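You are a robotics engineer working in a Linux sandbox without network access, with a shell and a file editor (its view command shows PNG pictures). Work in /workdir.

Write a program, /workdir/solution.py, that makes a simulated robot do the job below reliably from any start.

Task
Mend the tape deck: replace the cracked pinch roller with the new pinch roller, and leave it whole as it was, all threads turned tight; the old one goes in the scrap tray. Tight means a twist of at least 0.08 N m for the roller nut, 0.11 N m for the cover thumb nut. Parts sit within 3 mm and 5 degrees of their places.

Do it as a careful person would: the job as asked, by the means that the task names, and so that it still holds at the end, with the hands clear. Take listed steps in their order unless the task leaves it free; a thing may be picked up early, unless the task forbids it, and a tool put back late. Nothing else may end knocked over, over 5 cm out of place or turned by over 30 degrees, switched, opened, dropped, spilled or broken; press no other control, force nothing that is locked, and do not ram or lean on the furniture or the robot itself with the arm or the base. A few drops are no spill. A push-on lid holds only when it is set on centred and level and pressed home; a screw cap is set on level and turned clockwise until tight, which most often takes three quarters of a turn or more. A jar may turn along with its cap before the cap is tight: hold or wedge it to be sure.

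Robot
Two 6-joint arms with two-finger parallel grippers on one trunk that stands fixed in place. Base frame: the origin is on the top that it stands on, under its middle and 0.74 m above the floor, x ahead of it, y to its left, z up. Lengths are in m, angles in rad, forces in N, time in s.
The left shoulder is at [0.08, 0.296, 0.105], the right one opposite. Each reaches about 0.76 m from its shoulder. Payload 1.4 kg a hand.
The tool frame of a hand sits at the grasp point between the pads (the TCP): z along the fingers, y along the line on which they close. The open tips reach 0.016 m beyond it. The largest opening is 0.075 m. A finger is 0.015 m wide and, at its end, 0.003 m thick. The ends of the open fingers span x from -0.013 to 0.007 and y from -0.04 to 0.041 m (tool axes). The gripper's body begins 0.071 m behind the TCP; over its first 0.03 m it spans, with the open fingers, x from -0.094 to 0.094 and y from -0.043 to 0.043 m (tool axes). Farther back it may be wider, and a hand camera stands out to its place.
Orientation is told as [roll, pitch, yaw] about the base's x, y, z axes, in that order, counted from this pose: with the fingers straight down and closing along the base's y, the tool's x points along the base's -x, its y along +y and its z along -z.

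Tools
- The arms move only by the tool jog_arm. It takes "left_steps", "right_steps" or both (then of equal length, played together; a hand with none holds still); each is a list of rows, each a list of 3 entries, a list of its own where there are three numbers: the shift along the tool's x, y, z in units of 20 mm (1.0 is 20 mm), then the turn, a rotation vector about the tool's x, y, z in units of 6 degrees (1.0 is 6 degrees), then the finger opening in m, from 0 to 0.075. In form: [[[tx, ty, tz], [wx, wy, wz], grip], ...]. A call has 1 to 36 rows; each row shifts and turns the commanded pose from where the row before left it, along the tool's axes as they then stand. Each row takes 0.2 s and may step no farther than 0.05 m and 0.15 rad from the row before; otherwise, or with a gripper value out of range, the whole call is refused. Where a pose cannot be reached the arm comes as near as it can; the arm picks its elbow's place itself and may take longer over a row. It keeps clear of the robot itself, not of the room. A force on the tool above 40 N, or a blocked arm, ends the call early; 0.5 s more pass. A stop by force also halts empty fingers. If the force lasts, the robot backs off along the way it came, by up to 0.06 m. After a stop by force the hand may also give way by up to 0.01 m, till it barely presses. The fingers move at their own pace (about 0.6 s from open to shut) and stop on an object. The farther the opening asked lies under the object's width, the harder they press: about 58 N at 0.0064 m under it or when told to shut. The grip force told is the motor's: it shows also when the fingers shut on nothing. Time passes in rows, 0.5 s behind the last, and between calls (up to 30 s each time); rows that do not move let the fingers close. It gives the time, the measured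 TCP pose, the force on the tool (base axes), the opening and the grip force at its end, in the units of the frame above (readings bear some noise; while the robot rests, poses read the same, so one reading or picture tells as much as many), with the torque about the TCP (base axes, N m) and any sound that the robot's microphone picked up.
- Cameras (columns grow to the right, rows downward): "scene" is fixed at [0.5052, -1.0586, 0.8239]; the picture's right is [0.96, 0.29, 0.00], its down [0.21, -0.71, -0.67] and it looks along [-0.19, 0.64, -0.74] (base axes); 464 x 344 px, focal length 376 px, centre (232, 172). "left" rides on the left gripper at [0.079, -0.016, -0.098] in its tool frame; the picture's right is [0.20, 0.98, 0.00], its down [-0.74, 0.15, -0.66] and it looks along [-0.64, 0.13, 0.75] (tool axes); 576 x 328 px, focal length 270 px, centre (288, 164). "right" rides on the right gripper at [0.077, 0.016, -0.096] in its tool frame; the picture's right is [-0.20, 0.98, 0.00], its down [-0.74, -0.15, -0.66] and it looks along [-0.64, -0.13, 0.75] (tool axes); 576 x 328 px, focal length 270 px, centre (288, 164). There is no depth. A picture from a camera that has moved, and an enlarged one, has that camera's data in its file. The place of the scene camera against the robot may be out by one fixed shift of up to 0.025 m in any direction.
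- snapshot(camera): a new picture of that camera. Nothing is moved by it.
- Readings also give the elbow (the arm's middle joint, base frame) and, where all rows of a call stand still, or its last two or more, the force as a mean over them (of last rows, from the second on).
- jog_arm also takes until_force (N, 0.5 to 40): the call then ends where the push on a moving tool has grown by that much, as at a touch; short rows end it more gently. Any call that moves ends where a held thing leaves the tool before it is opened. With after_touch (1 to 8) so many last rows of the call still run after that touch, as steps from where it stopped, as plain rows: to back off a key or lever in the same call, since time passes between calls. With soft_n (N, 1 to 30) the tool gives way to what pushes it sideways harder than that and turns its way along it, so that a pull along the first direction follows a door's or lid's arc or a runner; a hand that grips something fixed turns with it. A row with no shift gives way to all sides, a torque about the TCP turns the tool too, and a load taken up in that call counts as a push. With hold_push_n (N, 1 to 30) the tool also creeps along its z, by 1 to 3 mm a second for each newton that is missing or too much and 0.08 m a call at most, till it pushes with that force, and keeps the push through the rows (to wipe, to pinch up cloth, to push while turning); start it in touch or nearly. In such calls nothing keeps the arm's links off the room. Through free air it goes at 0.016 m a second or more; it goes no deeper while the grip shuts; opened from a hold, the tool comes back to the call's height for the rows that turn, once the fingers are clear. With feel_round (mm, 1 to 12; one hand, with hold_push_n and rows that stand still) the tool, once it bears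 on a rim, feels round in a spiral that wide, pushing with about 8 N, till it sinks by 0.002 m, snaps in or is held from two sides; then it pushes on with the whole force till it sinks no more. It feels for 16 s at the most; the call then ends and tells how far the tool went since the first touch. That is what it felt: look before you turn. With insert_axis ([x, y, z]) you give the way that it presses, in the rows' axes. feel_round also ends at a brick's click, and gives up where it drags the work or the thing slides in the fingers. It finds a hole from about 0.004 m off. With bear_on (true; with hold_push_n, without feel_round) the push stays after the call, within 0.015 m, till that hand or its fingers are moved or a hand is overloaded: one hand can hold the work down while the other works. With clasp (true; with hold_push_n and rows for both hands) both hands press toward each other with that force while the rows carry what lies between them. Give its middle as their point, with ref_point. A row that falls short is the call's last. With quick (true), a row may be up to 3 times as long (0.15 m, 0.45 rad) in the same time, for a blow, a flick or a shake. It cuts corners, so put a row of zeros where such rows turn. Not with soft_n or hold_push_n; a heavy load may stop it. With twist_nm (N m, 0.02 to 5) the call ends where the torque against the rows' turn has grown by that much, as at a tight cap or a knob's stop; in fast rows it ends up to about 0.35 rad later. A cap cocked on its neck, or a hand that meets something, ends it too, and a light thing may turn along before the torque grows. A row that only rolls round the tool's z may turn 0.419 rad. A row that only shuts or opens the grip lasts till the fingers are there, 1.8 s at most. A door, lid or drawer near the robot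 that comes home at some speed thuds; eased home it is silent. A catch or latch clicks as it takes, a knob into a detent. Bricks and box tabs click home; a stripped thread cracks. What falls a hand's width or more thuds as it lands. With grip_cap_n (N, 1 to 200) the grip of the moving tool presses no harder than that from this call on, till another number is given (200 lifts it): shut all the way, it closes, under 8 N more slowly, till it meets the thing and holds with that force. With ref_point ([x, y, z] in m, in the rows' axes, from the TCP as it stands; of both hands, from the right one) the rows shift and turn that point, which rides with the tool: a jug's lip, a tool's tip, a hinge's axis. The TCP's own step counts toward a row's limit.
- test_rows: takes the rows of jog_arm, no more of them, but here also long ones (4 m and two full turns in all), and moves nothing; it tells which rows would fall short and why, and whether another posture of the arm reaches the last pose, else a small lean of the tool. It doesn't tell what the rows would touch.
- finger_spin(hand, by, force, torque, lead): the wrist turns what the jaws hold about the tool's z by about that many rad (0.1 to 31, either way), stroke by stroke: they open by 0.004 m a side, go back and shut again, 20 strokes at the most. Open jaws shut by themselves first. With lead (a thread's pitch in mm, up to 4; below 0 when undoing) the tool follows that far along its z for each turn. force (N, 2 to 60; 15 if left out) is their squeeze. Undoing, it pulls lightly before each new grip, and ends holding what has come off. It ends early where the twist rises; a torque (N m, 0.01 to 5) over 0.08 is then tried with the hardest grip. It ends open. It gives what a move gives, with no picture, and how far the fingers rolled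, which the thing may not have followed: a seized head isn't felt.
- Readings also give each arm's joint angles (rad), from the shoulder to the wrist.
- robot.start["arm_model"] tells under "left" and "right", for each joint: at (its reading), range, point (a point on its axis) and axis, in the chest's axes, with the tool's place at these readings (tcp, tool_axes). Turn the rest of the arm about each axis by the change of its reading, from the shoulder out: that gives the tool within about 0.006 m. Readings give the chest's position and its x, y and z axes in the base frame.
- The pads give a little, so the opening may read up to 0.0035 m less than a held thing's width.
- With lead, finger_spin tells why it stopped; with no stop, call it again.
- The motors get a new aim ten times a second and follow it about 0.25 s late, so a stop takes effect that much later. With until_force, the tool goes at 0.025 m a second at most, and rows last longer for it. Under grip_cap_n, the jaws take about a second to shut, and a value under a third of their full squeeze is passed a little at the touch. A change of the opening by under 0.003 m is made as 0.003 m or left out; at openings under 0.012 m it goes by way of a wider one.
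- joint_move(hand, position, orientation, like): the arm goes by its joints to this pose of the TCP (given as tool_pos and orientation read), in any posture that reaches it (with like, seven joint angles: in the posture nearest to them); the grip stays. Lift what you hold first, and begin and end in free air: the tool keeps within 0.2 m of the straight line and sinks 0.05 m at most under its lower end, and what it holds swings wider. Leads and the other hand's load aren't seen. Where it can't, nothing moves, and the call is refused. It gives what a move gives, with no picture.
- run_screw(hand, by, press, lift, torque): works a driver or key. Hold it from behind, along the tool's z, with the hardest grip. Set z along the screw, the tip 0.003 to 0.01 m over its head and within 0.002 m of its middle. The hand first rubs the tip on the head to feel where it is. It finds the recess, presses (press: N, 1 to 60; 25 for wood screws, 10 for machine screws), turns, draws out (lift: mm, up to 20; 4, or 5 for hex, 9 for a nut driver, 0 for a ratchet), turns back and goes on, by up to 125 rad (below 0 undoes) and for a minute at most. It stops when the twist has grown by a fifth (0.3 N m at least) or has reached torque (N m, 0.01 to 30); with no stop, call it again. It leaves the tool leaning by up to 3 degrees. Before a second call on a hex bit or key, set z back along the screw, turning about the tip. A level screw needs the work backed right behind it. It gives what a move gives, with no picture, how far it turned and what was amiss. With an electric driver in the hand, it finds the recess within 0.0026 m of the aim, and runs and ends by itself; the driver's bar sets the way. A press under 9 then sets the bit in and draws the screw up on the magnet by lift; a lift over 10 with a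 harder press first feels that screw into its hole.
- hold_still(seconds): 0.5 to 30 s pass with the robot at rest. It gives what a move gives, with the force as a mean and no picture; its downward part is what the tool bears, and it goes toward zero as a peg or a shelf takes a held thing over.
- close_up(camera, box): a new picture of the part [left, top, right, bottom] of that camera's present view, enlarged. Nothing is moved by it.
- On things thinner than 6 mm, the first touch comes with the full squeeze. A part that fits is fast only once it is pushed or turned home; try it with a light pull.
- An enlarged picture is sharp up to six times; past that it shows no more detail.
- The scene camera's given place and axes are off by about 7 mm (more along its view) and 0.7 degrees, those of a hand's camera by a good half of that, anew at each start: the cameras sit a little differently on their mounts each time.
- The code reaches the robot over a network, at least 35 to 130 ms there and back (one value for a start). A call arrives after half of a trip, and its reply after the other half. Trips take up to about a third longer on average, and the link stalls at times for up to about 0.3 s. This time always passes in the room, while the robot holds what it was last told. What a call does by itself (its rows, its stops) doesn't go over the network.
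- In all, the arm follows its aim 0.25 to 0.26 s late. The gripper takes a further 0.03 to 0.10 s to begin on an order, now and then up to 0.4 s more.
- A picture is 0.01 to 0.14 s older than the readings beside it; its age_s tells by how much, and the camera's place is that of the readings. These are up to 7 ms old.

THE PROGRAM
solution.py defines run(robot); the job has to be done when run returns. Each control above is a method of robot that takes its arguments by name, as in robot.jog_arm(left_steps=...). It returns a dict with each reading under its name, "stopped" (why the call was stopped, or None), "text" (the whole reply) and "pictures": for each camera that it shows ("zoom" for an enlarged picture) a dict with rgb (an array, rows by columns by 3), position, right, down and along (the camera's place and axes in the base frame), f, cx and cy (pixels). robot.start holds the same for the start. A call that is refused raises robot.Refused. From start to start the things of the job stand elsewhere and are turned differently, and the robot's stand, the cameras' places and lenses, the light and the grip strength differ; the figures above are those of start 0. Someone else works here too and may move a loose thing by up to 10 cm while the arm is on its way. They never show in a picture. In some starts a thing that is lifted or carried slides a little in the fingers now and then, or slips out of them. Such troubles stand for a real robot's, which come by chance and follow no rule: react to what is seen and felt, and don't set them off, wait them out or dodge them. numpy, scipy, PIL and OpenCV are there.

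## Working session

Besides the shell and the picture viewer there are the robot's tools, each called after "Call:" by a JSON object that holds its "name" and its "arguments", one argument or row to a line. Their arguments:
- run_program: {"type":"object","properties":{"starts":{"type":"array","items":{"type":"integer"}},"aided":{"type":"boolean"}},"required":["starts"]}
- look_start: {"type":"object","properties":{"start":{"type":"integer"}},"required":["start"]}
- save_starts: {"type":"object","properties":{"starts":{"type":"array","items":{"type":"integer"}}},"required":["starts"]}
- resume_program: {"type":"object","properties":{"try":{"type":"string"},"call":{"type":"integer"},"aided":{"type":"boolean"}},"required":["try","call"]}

Start 0 reads:
time: 0.0
left_tool_pos: [0.2985, 0.2406, 0.1167]
left_orientation: [-0.012, 0.005, -0.01]
left_ft_force: [-1.0, 0.1, 0.5]
left_moment: [0.0, 0.03, 0.0]
left_width: 0.0751
left_grip_force: 0.0
left_joint angles: [0.201, 0.066, 0.0, 1.792, 1.286, 1.559, 0.19]
left_elbow: [0.0971, 0.2929, 0.368]
right_tool_pos: [0.1635, -0.5395, 0.1235]
right_orientation: [0.003, -0.01, -0.009]
right_ft_force: [-0.1, 0.3, -0.7]
right_moment: [-0.06, 0.0, -0.01]
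right_width: 0.0751
right_grip_force: 0.2
right_joint angles: [-1.026, 0.035, 0.0, 1.796, 1.311, 1.56, -1.018]
right_elbow: [0.0748, -0.3249, 0.369]
chest position: [0.0001, 0.0001, 0.1051]
chest axes: [[1.0, 0.0, 0.0], [0.0, 1.0, 0.0], [0.0, 0.0, 1.0]]
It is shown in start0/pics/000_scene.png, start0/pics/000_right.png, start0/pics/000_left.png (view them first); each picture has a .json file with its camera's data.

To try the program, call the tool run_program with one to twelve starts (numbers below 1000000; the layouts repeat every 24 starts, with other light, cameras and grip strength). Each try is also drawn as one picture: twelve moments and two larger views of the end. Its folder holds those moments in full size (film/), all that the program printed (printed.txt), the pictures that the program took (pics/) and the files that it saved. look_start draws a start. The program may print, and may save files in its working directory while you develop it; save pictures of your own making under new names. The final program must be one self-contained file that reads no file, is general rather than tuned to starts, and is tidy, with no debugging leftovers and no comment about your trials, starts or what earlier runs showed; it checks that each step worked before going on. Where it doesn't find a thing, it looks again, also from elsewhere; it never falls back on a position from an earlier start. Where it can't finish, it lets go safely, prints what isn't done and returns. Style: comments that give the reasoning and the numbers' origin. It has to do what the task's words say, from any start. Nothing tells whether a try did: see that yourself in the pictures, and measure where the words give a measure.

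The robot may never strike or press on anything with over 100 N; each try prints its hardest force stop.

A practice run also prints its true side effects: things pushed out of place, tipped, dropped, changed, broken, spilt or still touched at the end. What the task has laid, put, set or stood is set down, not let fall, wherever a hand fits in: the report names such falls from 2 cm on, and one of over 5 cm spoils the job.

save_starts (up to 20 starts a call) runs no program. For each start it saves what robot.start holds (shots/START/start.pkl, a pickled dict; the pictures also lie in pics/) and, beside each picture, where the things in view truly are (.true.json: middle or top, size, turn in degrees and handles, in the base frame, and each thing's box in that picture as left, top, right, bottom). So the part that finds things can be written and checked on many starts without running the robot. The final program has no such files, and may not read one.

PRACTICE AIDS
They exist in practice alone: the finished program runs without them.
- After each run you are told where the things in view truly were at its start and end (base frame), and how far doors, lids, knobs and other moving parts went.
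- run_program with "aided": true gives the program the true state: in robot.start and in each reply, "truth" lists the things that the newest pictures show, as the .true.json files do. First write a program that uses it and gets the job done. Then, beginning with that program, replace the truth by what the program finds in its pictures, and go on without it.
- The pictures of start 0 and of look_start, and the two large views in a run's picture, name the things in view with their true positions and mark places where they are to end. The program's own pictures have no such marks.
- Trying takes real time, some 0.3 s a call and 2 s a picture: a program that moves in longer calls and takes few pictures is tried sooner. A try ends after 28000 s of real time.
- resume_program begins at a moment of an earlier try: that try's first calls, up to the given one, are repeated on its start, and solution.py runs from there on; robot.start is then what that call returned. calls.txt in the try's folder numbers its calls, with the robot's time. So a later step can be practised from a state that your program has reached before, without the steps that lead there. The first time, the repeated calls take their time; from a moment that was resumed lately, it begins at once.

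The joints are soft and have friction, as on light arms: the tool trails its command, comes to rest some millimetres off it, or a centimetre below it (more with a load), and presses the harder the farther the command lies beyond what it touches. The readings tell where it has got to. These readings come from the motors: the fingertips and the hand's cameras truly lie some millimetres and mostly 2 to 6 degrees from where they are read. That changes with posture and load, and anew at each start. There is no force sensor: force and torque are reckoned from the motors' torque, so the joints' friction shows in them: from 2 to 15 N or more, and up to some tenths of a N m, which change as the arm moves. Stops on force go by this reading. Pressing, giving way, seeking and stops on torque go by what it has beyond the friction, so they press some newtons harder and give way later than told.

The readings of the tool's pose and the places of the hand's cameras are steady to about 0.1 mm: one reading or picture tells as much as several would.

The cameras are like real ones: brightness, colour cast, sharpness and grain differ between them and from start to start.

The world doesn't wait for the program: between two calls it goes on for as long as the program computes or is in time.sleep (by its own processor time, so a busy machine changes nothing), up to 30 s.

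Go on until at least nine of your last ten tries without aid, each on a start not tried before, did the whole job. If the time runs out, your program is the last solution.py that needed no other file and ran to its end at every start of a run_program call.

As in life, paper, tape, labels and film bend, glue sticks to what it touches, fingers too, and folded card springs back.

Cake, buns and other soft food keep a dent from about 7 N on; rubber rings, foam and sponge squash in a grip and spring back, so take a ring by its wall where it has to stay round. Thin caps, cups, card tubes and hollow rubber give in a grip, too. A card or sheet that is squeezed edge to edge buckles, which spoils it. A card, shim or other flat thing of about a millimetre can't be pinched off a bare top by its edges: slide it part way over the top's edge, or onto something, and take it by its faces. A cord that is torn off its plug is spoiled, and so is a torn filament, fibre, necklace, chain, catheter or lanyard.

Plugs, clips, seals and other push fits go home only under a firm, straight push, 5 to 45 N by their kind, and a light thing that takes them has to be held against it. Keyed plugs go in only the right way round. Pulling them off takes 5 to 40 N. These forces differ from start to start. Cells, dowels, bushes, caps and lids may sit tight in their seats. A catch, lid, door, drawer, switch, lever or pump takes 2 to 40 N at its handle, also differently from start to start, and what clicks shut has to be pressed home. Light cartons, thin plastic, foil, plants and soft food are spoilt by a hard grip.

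```bash
cd /workdir; ls -laR . | head -50; cat start0/pics/*.json; nproc; free -g; python3 -V
```

```text
.:
total 16
drwxr-xr-x  4 agent agent 4096 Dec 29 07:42 .
drwxr-xr-x 22 root  root  4096 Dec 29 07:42 ..
drwxr-xr-x  2 agent agent 4096 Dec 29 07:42 pics
drwxr-xr-x  3 agent agent 4096 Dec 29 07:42 start0

./pics:
total 8
drwxr-xr-x 2 agent agent 4096 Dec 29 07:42 .
drwxr-xr-x 4 agent agent 4096 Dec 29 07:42 ..

./start0:
total 12
drwxr-xr-x 3 agent agent 4096 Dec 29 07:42 .
drwxr-xr-x 4 agent agent 4096 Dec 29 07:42 ..
drwxr-xr-x 2 agent agent 4096 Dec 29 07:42 pics

./start0/pics:
total 780
drwxr-xr-x 2 agent agent   4096 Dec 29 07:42 .
drwxr-xr-x 3 agent agent   4096 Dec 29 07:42 ..
-rw-r--r-- 1 agent agent    198 Jan  1  1970 000_left.json
-rw-r--r-- 1 agent agent 248799 Jan  1  1970 000_left.png
-rw-r--r-- 1 agent agent    199 Jan  1  1970 000_right.json
-rw-r--r-- 1 agent agent 274999 Jan  1  1970 000_right.png
-rw-r--r-- 1 agent agent    197 Jan  1  1970 000_scene.json
-rw-r--r-- 1 agent agent 245874 Jan  1  1970 000_scene.png
{"position": [0.2197, 0.2262, 0.2152], "right": [-0.1932, 0.9811, -0.0099], "down": [0.7428, 0.1529, 0.6518], "along": [0.641, 0.1186, -0.7584], "f": 270.2, "cx": 288.0, "cy": 164.0, "age_s": 0.025}{"position": [0.0848, -0.5233, 0.2191], "right": [0.2112, 0.9774, 0.007], "down": [0.7305, -0.1626, 0.6632], "along": [0.6495, -0.1349, -0.7483], "f": 270.2, "cx": 288.0, "cy": 164.0, "age_s": 0.032}{"position": [0.5052, -1.0586, 0.8239], "right": [0.958, 0.2868, 0.0], "down": [0.2133, -0.7126, -0.6684], "along": [-0.1917, 0.6403, -0.7438], "f": 376.0, "cx": 232.0, "cy": 172.0, "age_s": 0.037}2
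               total        used        free      shared  buff/cache   available
Mem:               3           0           3           0           0           3
Swap:              0           0           0
Python 3.13.15
```

View /workdir/start0/pics/000_scene.png

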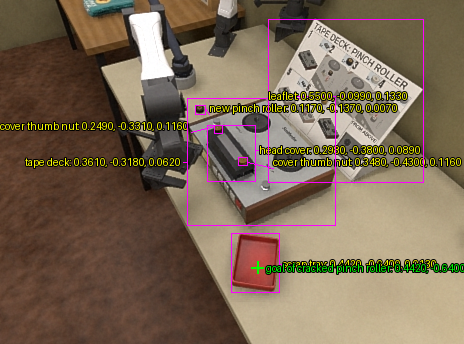

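View /workdir/start0/pics/000_right.png

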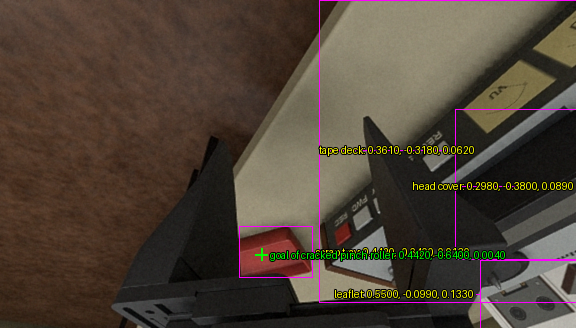

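View /workdir/start0/pics/000_left.png

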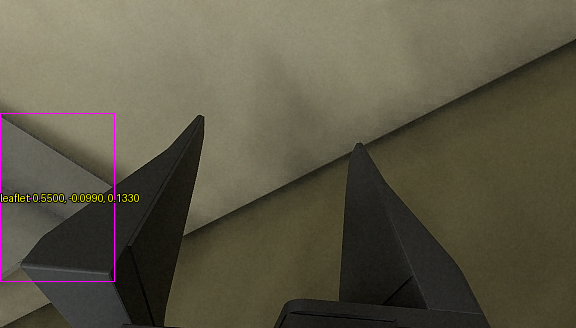

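Call:
{"name": "save_starts", "arguments": {
  "starts": [0,1,2,3,4,5,6,7,8,9,10,11]
}}

```text
shots/0: start.pkl, pics/000_scene.true.json, pics/000_right.true.json, pics/000_left.true.json
shots/1: start.pkl, pics/000_scene.true.json, pics/000_right.true.json, pics/000_left.true.json
shots/2: start.pkl, pics/000_scene.true.json, pics/000_right.true.json, pics/000_left.true.json
shots/3: start.pkl, pics/000_scene.true.json, pics/000_right.true.json, pics/000_left.true.json
shots/4: start.pkl, pics/000_scene.true.json, pics/000_right.true.json, pics/000_left.true.json
shots/5: start.pkl, pics/000_scene.true.json, pics/000_right.true.json, pics/000_left.true.json
shots/6: start.pkl, pics/000_scene.true.json, pics/000_right.true.json, pics/000_left.true.json
shots/7: start.pkl, pics/000_scene.true.json, pics/000_right.true.json, pics/000_left.true.json
shots/8: start.pkl, pics/000_scene.true.json, pics/000_right.true.json, pics/000_left.true.json
shots/9: start.pkl, pics/000_scene.true.json, pics/000_right.true.json, pics/000_left.true.json
shots/10: start.pkl, pics/000_scene.true.json, pics/000_right.true.json, pics/000_left.true.json
shots/11: start.pkl, pics/000_scene.true.json, pics/000_right.true.json, pics/000_left.true.json
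```

Call:
{"name": "look_start", "arguments": {
  "start": 1
}}

```text
time: 0.0
left_tool_pos: [0.2994, 0.2415, 0.127]
left_orientation: [-0.01, 0.003, -0.011]
left_ft_force: [0.7, -0.4, -0.4]
left_moment: [-0.02, 0.0, -0.02]
left_width: 0.075
left_grip_force: 0.0
left_joint angles: [0.199, 0.066, 0.0, 1.751, 1.326, 1.56, 0.188]
left_elbow: [0.097, 0.293, 0.3679]
right_tool_pos: [0.1643, -0.5411, 0.1235]
right_orientation: [0.0, -0.014, -0.009]
right_ft_force: [0.0, -0.1, 0.8]
right_moment: [-0.01, 0.02, -0.02]
right_width: 0.075
right_grip_force: 0.0
right_joint angles: [-1.026, 0.035, 0.0, 1.792, 1.306, 1.559, -1.018]
right_elbow: [0.0749, -0.3252, 0.369]
chest position: [0.0001, 0.0002, 0.105]
chest axes: [[1.0, 0.0, 0.0], [0.0, 1.0, 0.0], [0.0, 0.0, 1.0]]
pictures: runs/002_start1/pics/000_scene.png, runs/002_start1/pics/000_right.png, runs/002_start1/pics/000_left.png
```

```bash
cd /workdir; ls -R shots/0; cat shots/0/pics/000_scene.true.json; echo; python3 -c "
import pickle
d=pickle.load(open('shots/0/start.pkl','rb'))
for k,v in d.items():
    if k=='pictures':
        for c,p in v.items(): print(c,{a:(b.shape if a=='rgb' else b) for a,b in p.items()})
    else: print(k,repr(v))
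"; pip list 2>/dev/null
```

```text
shots/0:
pics
start.pkl

shots/0/pics:
000_left.json
000_left.png
000_left.true.json
000_right.json
000_right.png
000_right.true.json
000_scene.json
000_scene.png
000_scene.true.json
{"time_s": 0.0, "things": [{"name": "new pinch roller", "centre": [0.117, -0.137, 0.007], "size": [0.032, 0.03, 0.013], "yaw": -136.0, "tilt": 0, "foot_top_z": [0.0, 0.013], "box": [195, 105, 205, 114]}, {"name": "head cover", "centre": [0.298, -0.38, 0.089], "size": [0.172, 0.056, 0.041], "yaw": -45.0, "tilt": 0, "foot_top_z": [0.069, 0.11], "box": [207, 125, 255, 181]}, {"name": "cover thumb nut", "centre": [0.249, -0.331, 0.116], "size": [0.023, 0.022, 0.013], "yaw": -45.0, "tilt": 0, "foot_top_z": [0.11, 0.123], "box": [214, 125, 222, 133]}, {"name": "cover thumb nut", "centre": [0.348, -0.43, 0.116], "size": [0.023, 0.022, 0.013], "yaw": -77.0, "tilt": 0, "foot_top_z": [0.11, 0.123], "box": [238, 157, 247, 165]}, {"name": "deck scrap", "top": [0.442, -0.64, 0.004], "size": [0.122, 0.092], "yaw": -82.0}, {"name": "tape deck", "centre": [0.361, -0.318, 0.062], "size": [0.364, 0.274, 0.123], "yaw": -45.0, "tilt": 0, "foot_top_z": [0.0, 0.123], "box": [187, 98, 335, 225]}, {"name": "scrap tray", "centre": [0.442, -0.64, 0.013], "size": [0.13, 0.1, 0.025], "yaw": -82.0, "tilt": 0, "foot_top_z": [0.0, 0.025], "box": [231, 233, 279, 292]}, {"name": "leaflet", "centre": [0.55, -0.099, 0.133], "size": [0.42, 0.193, 0.265], "yaw": -43.0, "tilt": 0, "foot_top_z": [0.0, 0.265], "box": [268, 19, 423, 182]}]}
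stopped None
text 'time: 0.0\nleft_tool_pos: [0.2985, 0.2406, 0.1167]\nleft_orientation: [-0.012, 0.005, -0.01]\nleft_ft_force: [-1.0, 0.1, 0.5]\nleft_moment: [0.0, 0.03, 0.0]\nleft_width: 0.0751\nleft_grip_force: 0.0\nleft_joint angles: [0.201, 0.066, 0.0, 1.792, 1.286, 1.559, 0.19]\nleft_elbow: [0.0971, 0.2929, 0.368]\nright_tool_pos: [0.1635, -0.5395, 0.1235]\nright_orientation: [0.003, -0.01, -0.009]\nright_ft_force: [-0.1, 0.3, -0.7]\nright_moment: [-0.06, 0.0, -0.01]\nright_width: 0.0751\nright_grip_force: 0.2\nright_joint angles: [-1.026, 0.035, 0.0, 1.796, 1.311, 1.56, -1.018]\nright_elbow: [0.0748, -0.3249, 0.369]\nchest position: [0.0001, 0.0001, 0.1051]\nchest axes: [[1.0, 0.0, 0.0], [0.0, 1.0, 0.0], [0.0, 0.0, 1.0]]'
time 0.0
left_tool_pos [0.2985, 0.2406, 0.1167]
left_orientation [-0.012, 0.005, -0.01]
left_ft_force [-1.0, 0.1, 0.5]
left_moment [0.0, 0.03, 0.0]
left_width 0.0751
left_grip_force 0.0
left_joint angles [0.201, 0.066, 0.0, 1.792, 1.286, 1.559, 0.19]
left_elbow [0.0971, 0.2929, 0.368]
right_tool_pos [0.1635, -0.5395, 0.1235]
right_orientation [0.003, -0.01, -0.009]
right_ft_force [-0.1, 0.3, -0.7]
right_moment [-0.06, 0.0, -0.01]
right_width 0.0751
right_grip_force 0.2
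right_joint angles [-1.026, 0.035, 0.0, 1.796, 1.311, 1.56, -1.018]
right_elbow [0.0748, -0.3249, 0.369]
chest position [0.0001, 0.0001, 0.1051]
chest axes [[1.0, 0.0, 0.0], [0.0, 1.0, 0.0], [0.0, 0.0, 1.0]]
scene {'position': array([ 0.5052, -1.0586,  0.8239]), 'right': array([0.958 , 0.2868, 0.    ]), 'down': array([ 0.2133, -0.7126, -0.6684]), 'along': array([-0.1917,  0.6403, -0.7438]), 'f': 376.0, 'cx': 232.0, 'cy': 172.0, 'age_s': 0.037, 'rgb': (344, 464, 3)}
right {'position': array([ 0.0848, -0.5233,  0.2191]), 'right': array([0.2112, 0.9774, 0.007 ]), 'down': array([ 0.7305, -0.1626,  0.6632]), 'along': array([ 0.6495, -0.1349, -0.7483]), 'f': 270.2, 'cx': 288.0, 'cy': 164.0, 'age_s': 0.032, 'rgb': (328, 576, 3)}
left {'position': array([0.2197, 0.2262, 0.2152]), 'right': array([-0.1932,  0.9811, -0.0099]), 'down': array([0.7428, 0.1529, 0.6518]), 'along': array([ 0.641 ,  0.1186, -0.7584]), 'f': 270.2, 'cx': 288.0, 'cy': 164.0, 'age_s': 0.025, 'rgb': (328, 576, 3)}
arm_model {'left': {'at': [0.20124, 0.0658, 0.00017, 1.79176, 1.28613, 1.55823, 0.19094], 'range': [[-2.58309, 3.01942], [-1.53589, 2.05949], [0.0, 0.0], [0.03491, 3.05433], [-1.53589, 1.53589], [0.03491, 3.10669], [-2.05949, 2.05949]], 'point': [[0.06, 0.3, -0.0409], [0.0796, 0.296, 0.0], [0.0796, 0.296, 0.0], [0.0966, 0.2925, 0.2635], [0.3435, 0.2421, 0.2517], [0.382, 0.2343, 0.1776], [0.3432, 0.2418, 0.1424]], 'axis': [[0.0, 0.0, -1.0], [0.1999, 0.9798, 0.0], [0.0, 0.0, 0.0], [0.1999, 0.9798, 0.0], [0.1999, 0.9798, 0.0], [0.9798, -0.1999, -0.002], [0.0045, 0.0119, 0.9999]], 'slides': [False, False, False, False, False, False, False], 'tcp': [0.2986, 0.2407, 0.0116], 'tool_axes': [[-0.9999, 0.0104, 0.0044], [0.0103, 0.9999, -0.012], [-0.0045, -0.0119, -0.9999]]}, 'right': {'at': [-1.02643, 0.03403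, 0.0, 1.79525, 1.31057, 1.56015, -1.01753], 'range': [[-2.58309, 3.01942], [-1.53589, 2.05949], [0.0, 0.0], [0.03491, 3.05433], [-1.53589, 1.53589], [0.03491, 3.10669], [-2.05949, 2.05949]], 'point': [[0.06, -0.3, -0.0409], [0.0704, -0.3171, 0.0], [0.0704, -0.3171, 0.0], [0.075, -0.3248, 0.2639], [0.2056, -0.5405, 0.2593], [0.2261, -0.5744, 0.1853], [0.206, -0.5405, 0.15]], 'axis': [[0.0, 0.0, 1.0], [0.8555, 0.5178, 0.0], [0.0, 0.0, 0.0], [0.8555, 0.5178, 0.0], [0.8555, 0.5178, 0.0], [-0.5178, 0.8555, -0.0018], [0.01, 0.004, -0.9999]], 'slides': [False, False, False, False, False, False, False], 'tcp': [0.1634, -0.5396, 0.0185], 'tool_axes': [[-0.9999, 0.0089, -0.01], [0.0089, 1.0, 0.0041], [0.01, 0.004, -0.9999]]}}
```

Call:
{"name": "save_starts", "arguments": {
  "starts": [12,13,14,15,16,17,18,19,20,21,22,23]
}}

```text
shots/12: start.pkl, pics/000_scene.true.json, pics/000_right.true.json, pics/000_left.true.json
shots/13: start.pkl, pics/000_scene.true.json, pics/000_right.true.json, pics/000_left.true.json
shots/14: start.pkl, pics/000_scene.true.json, pics/000_right.true.json, pics/000_left.true.json
shots/15: start.pkl, pics/000_scene.true.json, pics/000_right.true.json, pics/000_left.true.json
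start 16: the simulator could not run this start; take another
shots/17: start.pkl, pics/000_scene.true.json, pics/000_right.true.json, pics/000_left.true.json
shots/18: start.pkl, pics/000_scene.true.json, pics/000_right.true.json, pics/000_left.true.json
shots/19: start.pkl, pics/000_scene.true.json, pics/000_right.true.json, pics/000_left.true.json
shots/20: start.pkl, pics/000_scene.true.json, pics/000_right.true.json, pics/000_left.true.json
shots/21: start.pkl, pics/000_scene.true.json, pics/000_right.true.json, pics/000_left.true.json
shots/22: start.pkl, pics/000_scene.true.json, pics/000_right.true.json, pics/000_left.true.json
shots/23: start.pkl, pics/000_scene.true.json, pics/000_right.true.json, pics/000_left.true.json
```

```bash
cd /workdir; mkdir -p tmp; cat > tmp/mont.py <<'E'
import pickle,json,numpy as np,cv2,os
ims=[]
for s in range(24):
    if not os.path.exists(f'shots/{s}/start.pkl'): continue
    d=pickle.load(open(f'shots/{s}/start.pkl','rb'))
    im=d['pictures']['scene']['rgb'].copy()
    cv2.putText(im,str(s),(5,20),0,0.7,(255,255,0),2)
    ims.append(im)
    t=json.load(open(f'shots/{s}/pics/000_scene.true.json'))['things']
    print(s,d['right_tool_pos'],d['left_tool_pos'],d['pictures']['scene']['position'],d['pictures']['scene']['f'],d['pictures']['right']['f'])
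    print('    ',' | '.join(f"{x['name'][:10]} {x.get('centre')} {x['yaw']}" for x in t if 'centre' in x))
ims.append(ims[0]*0)
for k in range(2):
    rows=[np.hstack(ims[k*12+r*4:k*12+r*4+4]) for r in range(3)]
    cv2.imwrite(f'tmp/m{k}.png',np.vstack(rows)[...,::-1])
E
python3 tmp/mont.py; python3 -c "import cv2,scipy,numpy;print(cv2.__version__,scipy.__version__,numpy.__version__)"; python3 -c "import matplotlib"; python3 -c "import torch"; which gcc
```

```text
0 [0.1635, -0.5395, 0.1235] [0.2985, 0.2406, 0.1167] [ 0.5052 -1.0586  0.8239] 376.0 270.2
     new pinch  [0.117, -0.137, 0.007] -136.0 | head cover [0.298, -0.38, 0.089] -45.0 | cover thum [0.249, -0.331, 0.116] -45.0 | cover thum [0.348, -0.43, 0.116] -77.0 | tape deck [0.361, -0.318, 0.062] -45.0 | scrap tray [0.442, -0.64, 0.013] -82.0 | leaflet [0.55, -0.099, 0.133] -43.0
1 [0.1643, -0.5411, 0.1235] [0.2994, 0.2415, 0.127] [ 0.5302 -0.9398  0.8543] 402.8 270.2
     new pinch  [0.157, -0.18, 0.007] -26.0 | head cover [0.298, -0.38, 0.09] -45.0 | cover thum [0.249, -0.331, 0.116] -45.0 | cover thum [0.348, -0.43, 0.116] -45.0 | tape deck [0.361, -0.318, 0.062] -45.0 | scrap tray [0.493, -0.567, 0.013] -54.0
2 [0.1601, -0.5396, 0.1246] [0.2983, 0.2424, 0.1386] [ 0.3335 -0.9112  0.9452] 404.7 270.2
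     new pinch  [0.159, -0.162, 0.007] -79.0 | head cover [0.298, -0.381, 0.09] -45.0 | cover thum [0.249, -0.331, 0.116] -45.0 | cover thum [0.348, -0.43, 0.117] -29.0 | tape deck [0.361, -0.318, 0.062] -45.0 | scrap tray [0.488, -0.604, 0.013] -54.0 | leaflet [0.557, -0.086, 0.133] -52.0
3 [0.1628, -0.5405, 0.1223] [0.299, 0.2419, 0.1302] [ 0.5736 -1.0313  0.7771] 406.3 270.2
     new pinch  [0.228, -0.086, 0.007] -89.0 | head cover [0.297, -0.382, 0.09] -46.0 | cover thum [0.248, -0.332, 0.116] -46.0 | cover thum [0.346, -0.432, 0.117] 15.0 | tape deck [0.36, -0.321, 0.062] -46.0 | scrap tray [0.586, -0.521, 0.013] -68.0
4 [0.1629, -0.5391, 0.1233] [0.2986, 0.2421, 0.1267] [ 0.5869 -0.902   0.8699] 399.6 270.2
     new pinch  [0.172, -0.109, 0.007] -103.0 | head cover [0.297, -0.382, 0.09] -46.0 | cover thum [0.248, -0.332, 0.116] -46.0 | cover thum [0.346, -0.432, 0.117] 72.0 | tape deck [0.36, -0.321, 0.062] -46.0 | scrap tray [0.571, -0.492, 0.013] -47.0
5 [0.1596, -0.5387, 0.1251] [0.2989, 0.2423, 0.1333] [ 0.4166 -1.0473  0.8128] 446.6 270.2
     new pinch  [0.121, -0.14, 0.007] 118.0 | head cover [0.298, -0.381, 0.09] -45.0 | cover thum [0.249, -0.332, 0.116] -45.0 | cover thum [0.347, -0.431, 0.117] 17.0 | tape deck [0.36, -0.319, 0.062] -45.0 | leaflet [0.556, -0.095, 0.133] -43.0
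6 [0.3954, -0.2941, 0.1284] [0.2973, 0.2421, 0.1267] [ 0.1976 -0.6083  1.0949] 406.4 270.2
     head cover [0.298, -0.38, 0.09] -45.0 | cover thum [0.249, -0.331, 0.116] -45.0 | cover thum [0.348, -0.43, 0.116] -45.0 | tape deck [0.361, -0.318, 0.062] -45.0 | leaflet [0.514, -0.026, 0.133] -51.0 | scrap tray [0.511, -0.561, 0.013] -25.0
7 [0.1583, -0.5391, 0.1224] [0.2989, 0.2417, 0.1304] [ 0.6407 -0.8901  0.9077] 373.4 270.2
     new pinch  [0.212, -0.037, 0.007] 164.0 | head cover [0.298, -0.38, 0.09] -45.0 | cover thum [0.249, -0.331, 0.116] -45.0 | cover thum [0.348, -0.43, 0.116] -69.0 | tape deck [0.361, -0.318, 0.062] -45.0
8 [0.1613, -0.5399, 0.1238] [0.2986, 0.2427, 0.1463] [ 0.4747 -1.0899  0.7751] 377.3 270.2
     new pinch  [0.129, -0.156, 0.007] -18.0 | head cover [0.298, -0.38, 0.089] -45.0 | cover thum [0.249, -0.331, 0.116] -45.0 | cover thum [0.348, -0.43, 0.116] -75.0 | tape deck [0.361, -0.318, 0.062] -45.0 | scrap tray [0.465, -0.633, 0.013] -22.0
9 [0.1637, -0.5388, 0.1244] [0.2984, 0.2413, 0.1227] [ 0.3686 -0.9439  0.9561] 392.3 270.2
     new pinch  [0.243, -0.057, 0.007] 58.0 | head cover [0.298, -0.381, 0.09] -45.0 | cover thum [0.249, -0.331, 0.116] -45.0 | cover thum [0.348, -0.43, 0.116] -45.0 | tape deck [0.361, -0.319, 0.062] -45.0 | scrap tray [0.585, -0.599, 0.013] -35.0
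10 [0.1622, -0.5416, 0.1229] [0.2983, 0.2415, 0.1272] [ 0.3539 -0.862   0.9973] 394.4 270.2
     new pinch  [0.132, -0.087, 0.007] 5.0 | head cover [0.298, -0.38, 0.09] -45.0 | cover thum [0.249, -0.331, 0.116] -45.0 | cover thum [0.348, -0.43, 0.116] -45.0 | tape deck [0.361, -0.318, 0.062] -45.0 | leaflet [0.521, -0.026, 0.133] -46.0 | scrap tray [0.567, -0.568, 0.013] -22.0
11 [0.1628, -0.5399, 0.1252] [0.2991, 0.2418, 0.1427] [-0.4554  0.0727  0.7024] 360.6 270.2
     new pinch  [0.024, -0.121, 0.007] 19.0 | head cover [0.298, -0.381, 0.089] -45.0 | cover thum [0.248, -0.331, 0.116] -45.0 | cover thum [0.347, -0.431, 0.116] -82.0 | tape deck [0.36, -0.319, 0.062] -45.0 | scrap tray [0.428, -0.657, 0.013] -45.0 | leaflet [0.521, -0.035, 0.133] -54.0
12 [0.399, -0.2945, 0.128] [0.2992, 0.2429, 0.1459] [ 0.019  -0.6981  1.4094] 472.6 270.2
     new pinch  [0.211, -0.079, 0.007] 97.0 | head cover [0.298, -0.38, 0.09] -45.0 | cover thum [0.249, -0.331, 0.116] -45.0 | cover thum [0.348, -0.43, 0.116] -45.0 | tape deck [0.361, -0.318, 0.062] -45.0 | leaflet [0.546, -0.067, 0.133] -41.0 | scrap tray [0.606, -0.496, 0.013] -71.0
13 [0.163, -0.5414, 0.1228] [0.2987, 0.2414, 0.1294] [ 0.673  -1.0929  0.6941] 368.9 270.2
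     new pinch  [0.134, -0.084, 0.007] -8.0 | head cover [0.298, -0.381, 0.09] -45.0 | cover thum [0.248, -0.332, 0.116] -45.0 | cover thum [0.347, -0.431, 0.116] -45.0 | tape deck [0.36, -0.319, 0.062] -45.0 | scrap tray [0.461, -0.642, 0.013] -78.0 | leaflet [0.551, -0.041, 0.133] -38.0
14 [0.163, -0.5411, 0.1221] [0.299, 0.2424, 0.1406] [ 0.494  -0.8235  0.9811] 387.5 270.2
     new pinch  [0.122, -0.165, 0.007] 150.0 | head cover [0.297, -0.383, 0.09] -46.0 | cover thum [0.248, -0.332, 0.116] -46.0 | cover thum [0.345, -0.433, 0.117] 41.0 | tape deck [0.36, -0.321, 0.062] -46.0 | scrap tray [0.521, -0.566, 0.013] -29.0 | leaflet [0.527, -0.09, 0.133] -40.0
15 [0.1631, -0.5406, 0.1226] [0.2978, 0.2404, 0.1176] [ 0.6993 -1.1841  1.13  ] 472.6 270.2
     new pinch  [0.087, -0.086, 0.007] 1.0 | head cover [0.296, -0.383, 0.09] -46.0 | cover thum [0.248, -0.333, 0.116] -46.0 | cover thum [0.345, -0.433, 0.117] 30.0 | tape deck [0.359, -0.322, 0.062] -46.0 | scrap tray [0.502, -0.628, 0.013] -48.0
17 [0.1585, -0.5394, 0.123] [0.2992, 0.2431, 0.1429] [ 0.369  -1.1409  0.7008] 420.8 270.2
     new pinch  [0.184, 0.003, 0.007] -31.0 | head cover [0.298, -0.38, 0.09] -45.0 | cover thum [0.249, -0.331, 0.116] -45.0 | cover thum [0.348, -0.43, 0.116] -66.0 | tape deck [0.361, -0.318, 0.062] -45.0 | scrap tray [0.584, -0.585, 0.013] -41.0
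18 [0.1593, -0.5375, 0.1241] [0.299, 0.2432, 0.1465] [ 0.4833 -0.8795  0.9751] 397.4 270.2
     new pinch  [0.241, -0.08, 0.007] 98.0 | head cover [0.298, -0.381, 0.09] -45.0 | cover thum [0.249, -0.331, 0.116] -45.0 | cover thum [0.347, -0.431, 0.116] -52.0 | tape deck [0.36, -0.319, 0.062] -45.0
19 [0.1601, -0.5384, 0.1226] [0.2992, 0.2419, 0.1348] [ 0.5587 -0.8907  0.9107] 398.9 270.2
     new pinch  [0.139, -0.214, 0.007] 49.0 | head cover [0.298, -0.38, 0.09] -45.0 | cover thum [0.249, -0.331, 0.116] -45.0 | cover thum [0.348, -0.43, 0.116] -65.0 | tape deck [0.361, -0.318, 0.062] -45.0 | scrap tray [0.525, -0.553, 0.013] -6.0 | leaflet [0.501, -0.07, 0.133] -43.0
20 [0.1618, -0.54, 0.1241] [0.2988, 0.2405, 0.1178] [ 0.4352 -0.9598  0.924 ] 370.3 270.2
     new pinch  [0.063, -0.047, 0.007] -149.0 | head cover [0.298, -0.38, 0.09] -45.0 | cover thum [0.249, -0.331, 0.116] -45.0 | cover thum [0.348, -0.43, 0.116] -67.0 | tape deck [0.361, -0.318, 0.062] -45.0
21 [0.1634, -0.541, 0.1224] [0.299, 0.2419, 0.1252] [ 0.4349 -1.4257  0.8495] 472.6 270.2
     new pinch  [0.191, -0.069, 0.007] -50.0 | head cover [0.297, -0.382, 0.09] -46.0 | cover thum [0.248, -0.332, 0.116] -46.0 | cover thum [0.346, -0.432, 0.117] 79.0 | tape deck [0.36, -0.32, 0.062] -46.0 | leaflet [0.505, -0.052, 0.133] -50.0 | scrap tray [0.585, -0.519, 0.013] -60.0
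22 [0.1616, -0.5397, 0.1232] [0.295, 0.244, 0.1438] [ 0.3848 -0.859   0.9859] 421.7 270.2
     new pinch  [0.24, -0.109, 0.007] 88.0 | head cover [0.298, -0.38, 0.09] -45.0 | cover thum [0.249, -0.331, 0.116] -45.0 | cover thum [0.348, -0.43, 0.116] -62.0 | tape deck [0.361, -0.318, 0.062] -45.0 | scrap tray [0.584, -0.528, 0.013] -12.0
23 [0.1624, -0.541, 0.1233] [0.2982, 0.2416, 0.1228] [ 0.4431 -0.8934  0.9477] 404.3 270.2
     new pinch  [0.245, -0.091, 0.007] 7.0 | head cover [0.298, -0.38, 0.09] -45.0 | cover thum [0.249, -0.331, 0.116] -45.0 | cover thum [0.348, -0.43, 0.116] -45.0 | tape deck [0.361, -0.318, 0.062] -45.0 | scrap tray [0.556, -0.551, 0.013] -36.0
4.12.0 1.16.1 2.3.5Traceback (most recent call last):
  File "<string>", line 1, in <module>
    import matplotlib
ModuleNotFoundError: No module named 'matplotlib'
Traceback (most recent call last):
  File "<string>", line 1, in <module>
    import torch
ModuleNotFoundError: No module named 'torch'
which: no gcc in (/usr/local/sbin:/usr/local/bin:/usr/sbin:/usr/bin:/sbin:/bin)
```

View /workdir/tmp/m0.png

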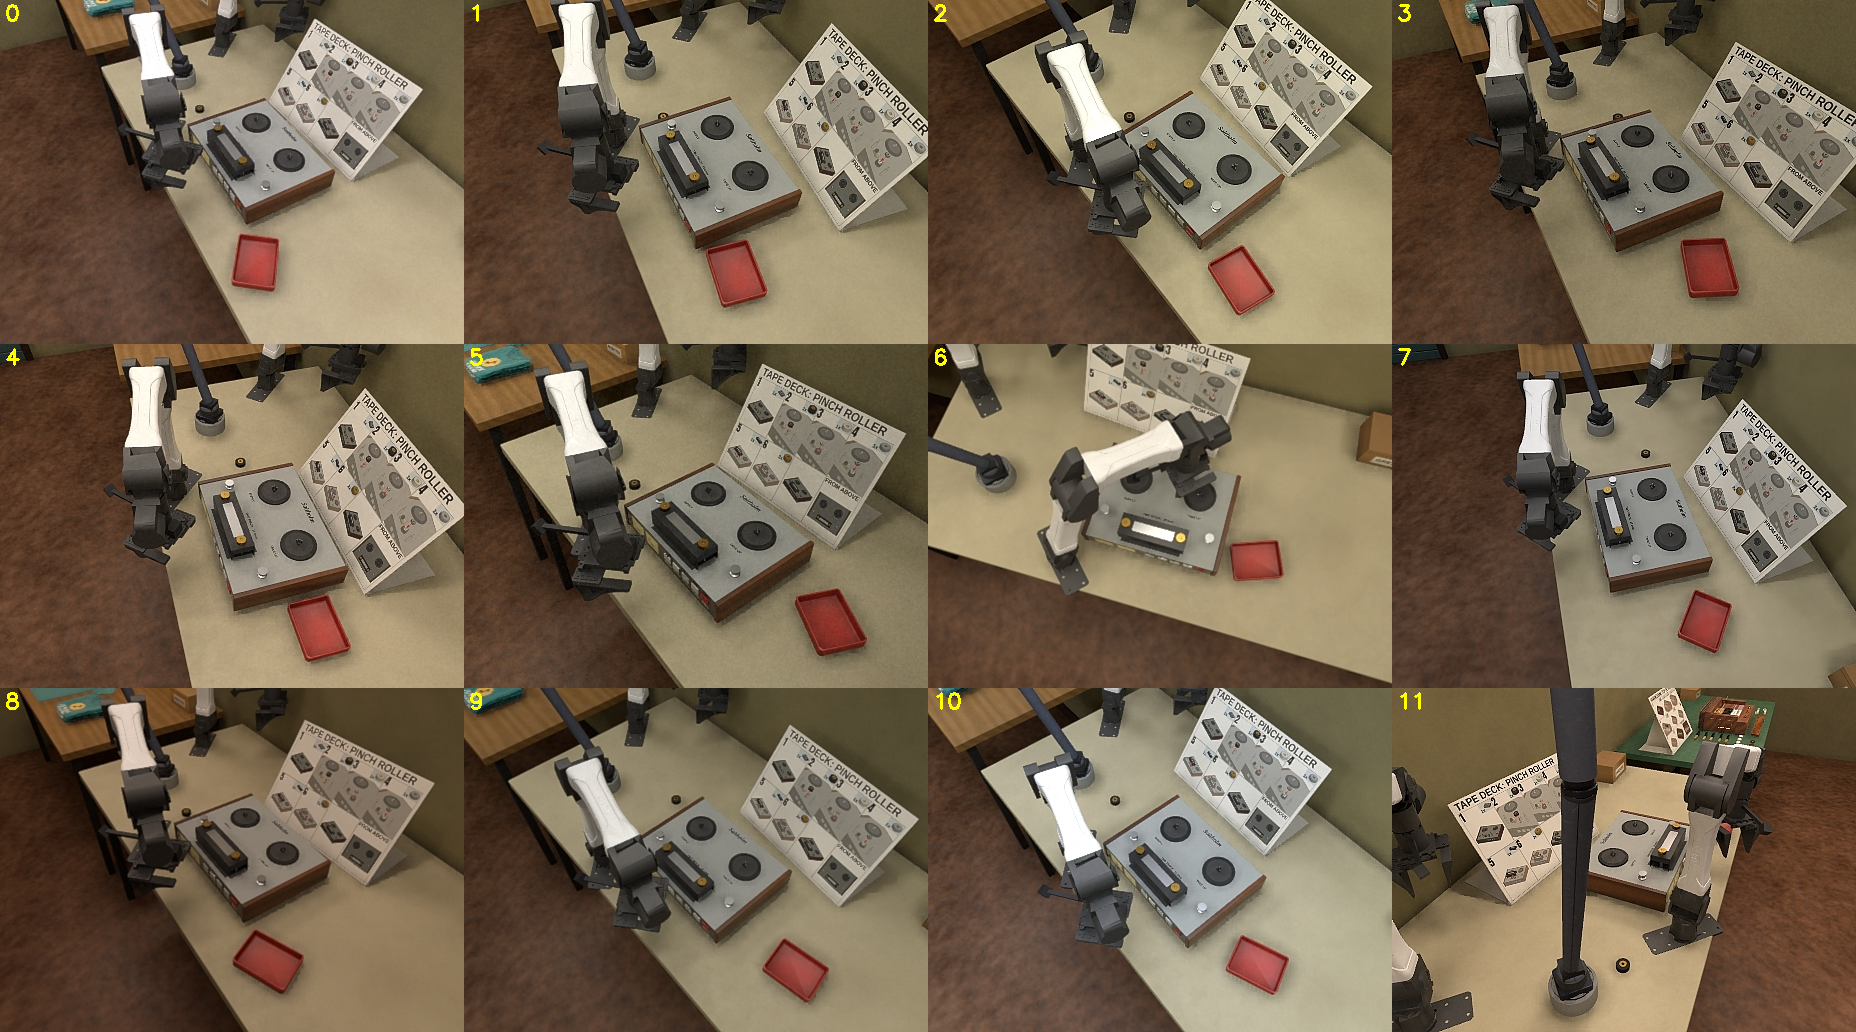

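View /workdir/tmp/m1.png

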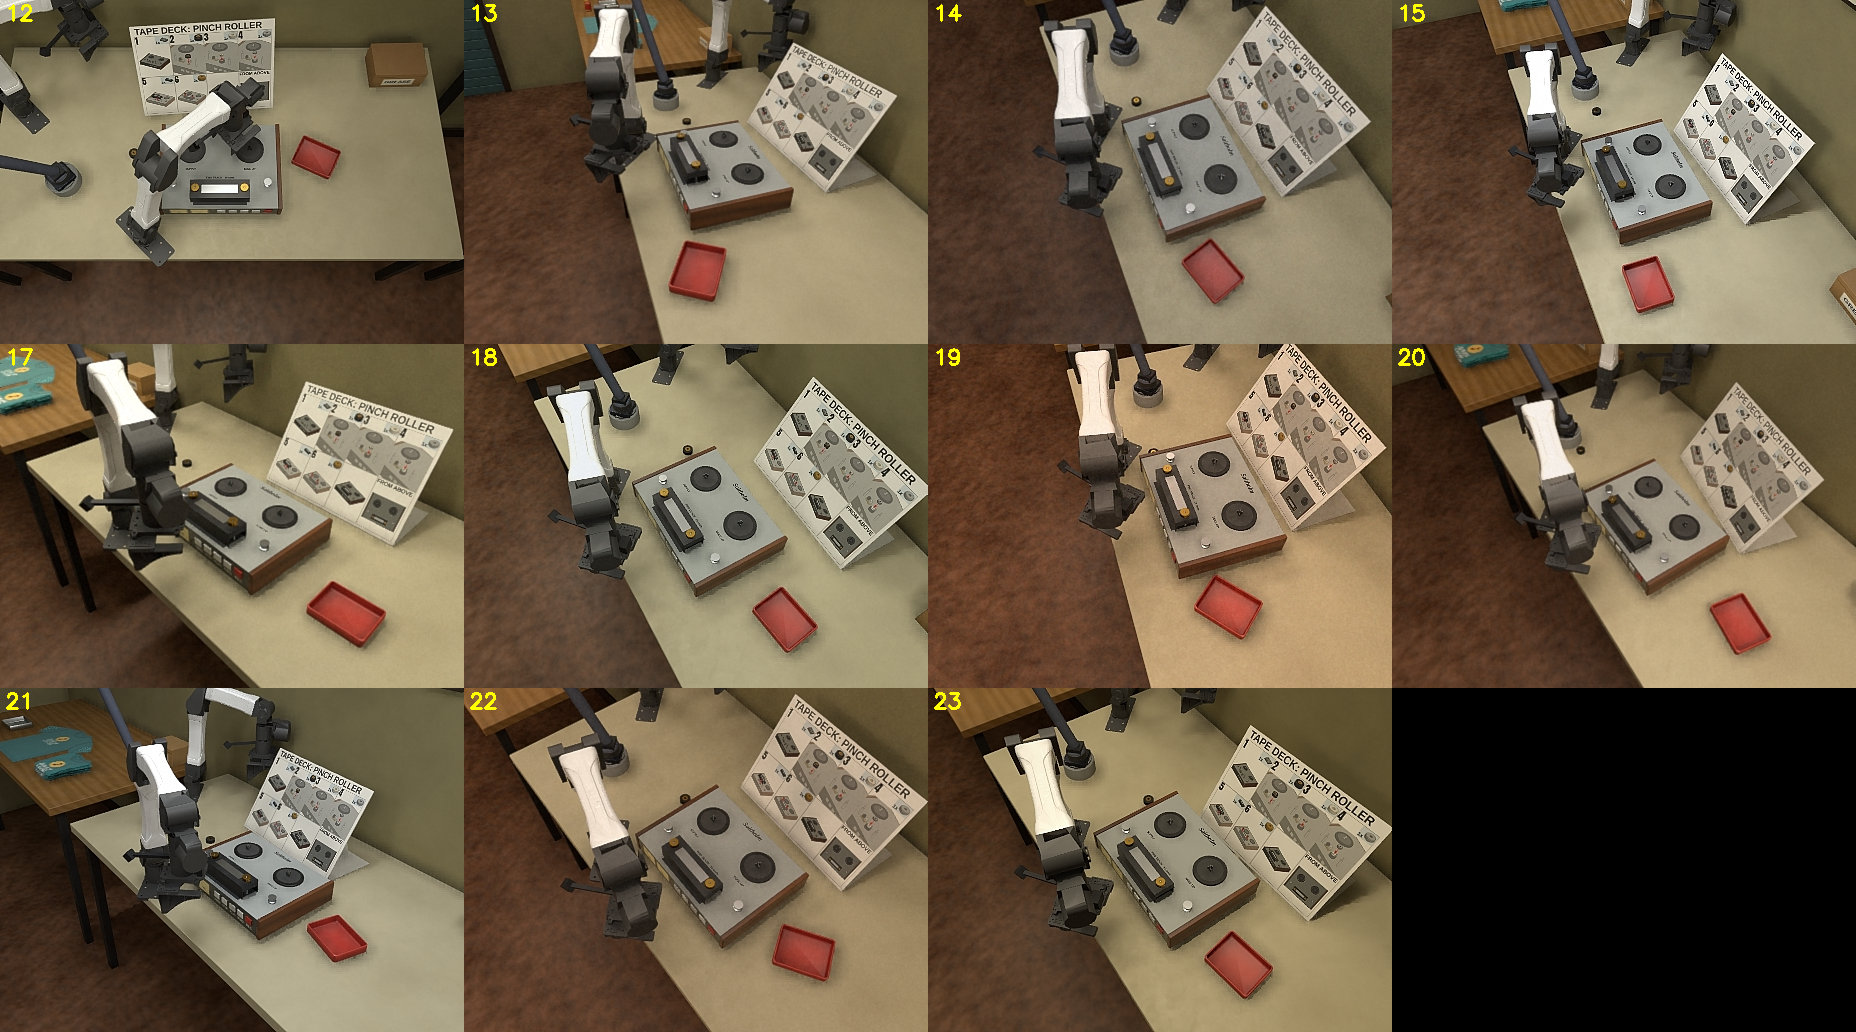

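```bash
cd /workdir; cat > solution.py <<'E'
import numpy as np
from PIL import Image
def run(robot):
    print(robot.start.get('truth'))
    print([a for a in dir(robot)])
    for box in ([125,15,280,120],[128,30,205,80],[200,30,277,80],[128,68,205,118],[200,68,277,118],[150,165,290,220],[180,170,260,215]):
        r=robot.close_up(camera='scene',box=box)
        print(r['text'], {k:{a:(b.shape if a=='rgb' else b) for a,b in v.items()} for k,v in r['pictures'].items()})
    r=robot.jog_arm(right_steps=[[[0,0,-1],[0,0,0],0.075]]*3)
    print(r)
E
```

```text
(no output)
```

Call:
{"name": "run_program", "arguments": {
  "starts": [12],
  "aided": true
}}

```text
start 12: the program ran to its end; ended at 2 s after 8 calls; force stops 0; side effects: none; picture: runs/004_start12/film.png
truly, at the start (base frame, m): new pinch roller middle [0.211, -0.079, 0.007], turned 97.0 degrees; head cover middle [0.298, -0.38, 0.09], turned -45.0 degrees; cover thumb nut middle [0.249, -0.331, 0.116], turned -45.0 degrees; cover thumb nut middle [0.348, -0.43, 0.116], turned -45.0 degrees; deck scrap top [0.606, -0.496, 0.004], turned -71.0 degrees; tape deck middle [0.361, -0.318, 0.062], turned -45.0 degrees; leaflet middle [0.546, -0.067, 0.133], turned -41.0 degrees; scrap tray middle [0.606, -0.496, 0.013], turned -71.0 degrees
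truly, at the end (base frame, m): new pinch roller middle [0.211, -0.079, 0.007], turned 97.0 degrees; head cover middle [0.298, -0.38, 0.09], turned -45.0 degrees; cover thumb nut middle [0.249, -0.331, 0.116], turned -45.0 degrees; cover thumb nut middle [0.348, -0.43, 0.116], turned -45.0 degrees; deck scrap top [0.606, -0.496, 0.004], turned -71.0 degrees; tape deck middle [0.361, -0.318, 0.062], turned -45.0 degrees; leaflet middle [0.546, -0.067, 0.133], turned -41.0 degrees; scrap tray middle [0.606, -0.496, 0.013], turned -71.0 degrees
0.461, 0.0, 1.175, 1.518, 1.56, 0.014]\nright_elbow: [0.1969, -0.299, 0.3408]\nright hand out of reach, approached as far as the arm can: row 2 (row 2: joint 4 at its end (1 is at the shoulder); short by 0.019 m and 0.0 rad)\nright joints allow a turn about the tool's z of: [2.094, -2.094]\nchest position: [-0.0001, -0.0001, 0.1049]\nchest axes: [[1.0, 0.0, 0.0], [0.0, 1.0, 0.0], [0.0, 0.0, 1.0]]", 'time': 1.8, 'left_tool_pos': [0.2992, 0.2429, 0.1459], 'left_orientation': [-0.009, 0.005, -0.003], 'left_ft_force': [0.3, -0.2, 1.1], 'left_moment': [0.01, -0.03, -0.03], 'left_width': 0.0749, 'left_grip_force': 0.2, 'left_joint angles': [0.194, 0.068, 0.0, 1.672, 1.405, 1.56, 0.19], 'left_elbow': [0.097, 0.293, 0.3679], 'right_tool_pos': [0.3989, -0.2946, 0.146], 'right_orientation': [0.01, 0.012, -0.005], 'right_ft_force': [-2.7, 1.1, -0.7], 'right_moment': [0.02, -0.03, 0.02], 'right_width': 0.0749, 'right_grip_force': 0.1, 'right_joint angles': [0.009, 0.461, 0.0, 1.175, 1.518, 1.56, 0.014], 'right_elbow': [0.1969, -0.299, 0.3408], 'right hand out of reach, approached as far as the arm can': 'row 2 (row 2: joint 4 at its end (1 is at the shoulder); short by 0.019 m and 0.0 rad)', "right joints allow a turn about the tool's z of":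 [2.094, -2.094], 'chest position': [-0.0001, -0.0001, 0.1049], 'chest axes': [[1.0, 0.0, 0.0], [0.0, 1.0, 0.0], [0.0, 0.0, 1.0]], 'truth': [{'name': 'new pinch roller', 'centre': [0.211, -0.079, 0.007], 'size': [0.032, 0.03, 0.013], 'yaw': 97.0, 'tilt': 0, 'foot_top_z': [0.0, 0.013]}, {'name': 'head cover', 'centre': [0.298, -0.38, 0.09], 'size': [0.172, 0.056, 0.041], 'yaw': -45.0, 'tilt': 0, 'foot_top_z': [0.069, 0.11]}, {'name': 'cover thumb nut', 'centre': [0.249, -0.331, 0.116], 'size': [0.023, 0.022, 0.013], 'yaw': -45.0, 'tilt': 0, 'foot_top_z': [0.11, 0.123]}, {'name': 'cover thumb nut', 'centre': [0.348, -0.43, 0.116], 'size': [0.023, 0.022, 0.013], 'yaw': -45.0, 'tilt': 0, 'foot_top_z': [0.11, 0.123]}, {'name': 'deck scrap', 'top': [0.606, -0.496, 0.004], 'size': [0.122, 0.092], 'yaw': -71.0}, {'name': 'tape deck', 'centre': [0.361, -0.318, 0.062], 'size': [0.364, 0.274, 0.123], 'yaw': -45.0, 'tilt': 0, 'foot_top_z': [0.0, 0.123]}, {'name': 'leaflet', 'centre': [0.546, -0.067, 0.133], 'size': [0.42, 0.193, 0.265], 'yaw': -41.0, 'tilt': 0, 'foot_top_z': [0.0, 0.265]}, {'name': 'scrap tray', 'centre': [0.606, -0.496, 0.013], 'size': [0.13, 0.1, 0.025], 'yaw': -71.0, 'tilt': 0, 'foot_top_z': [0.0, 0.025]}], 'pictures': {}}
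```

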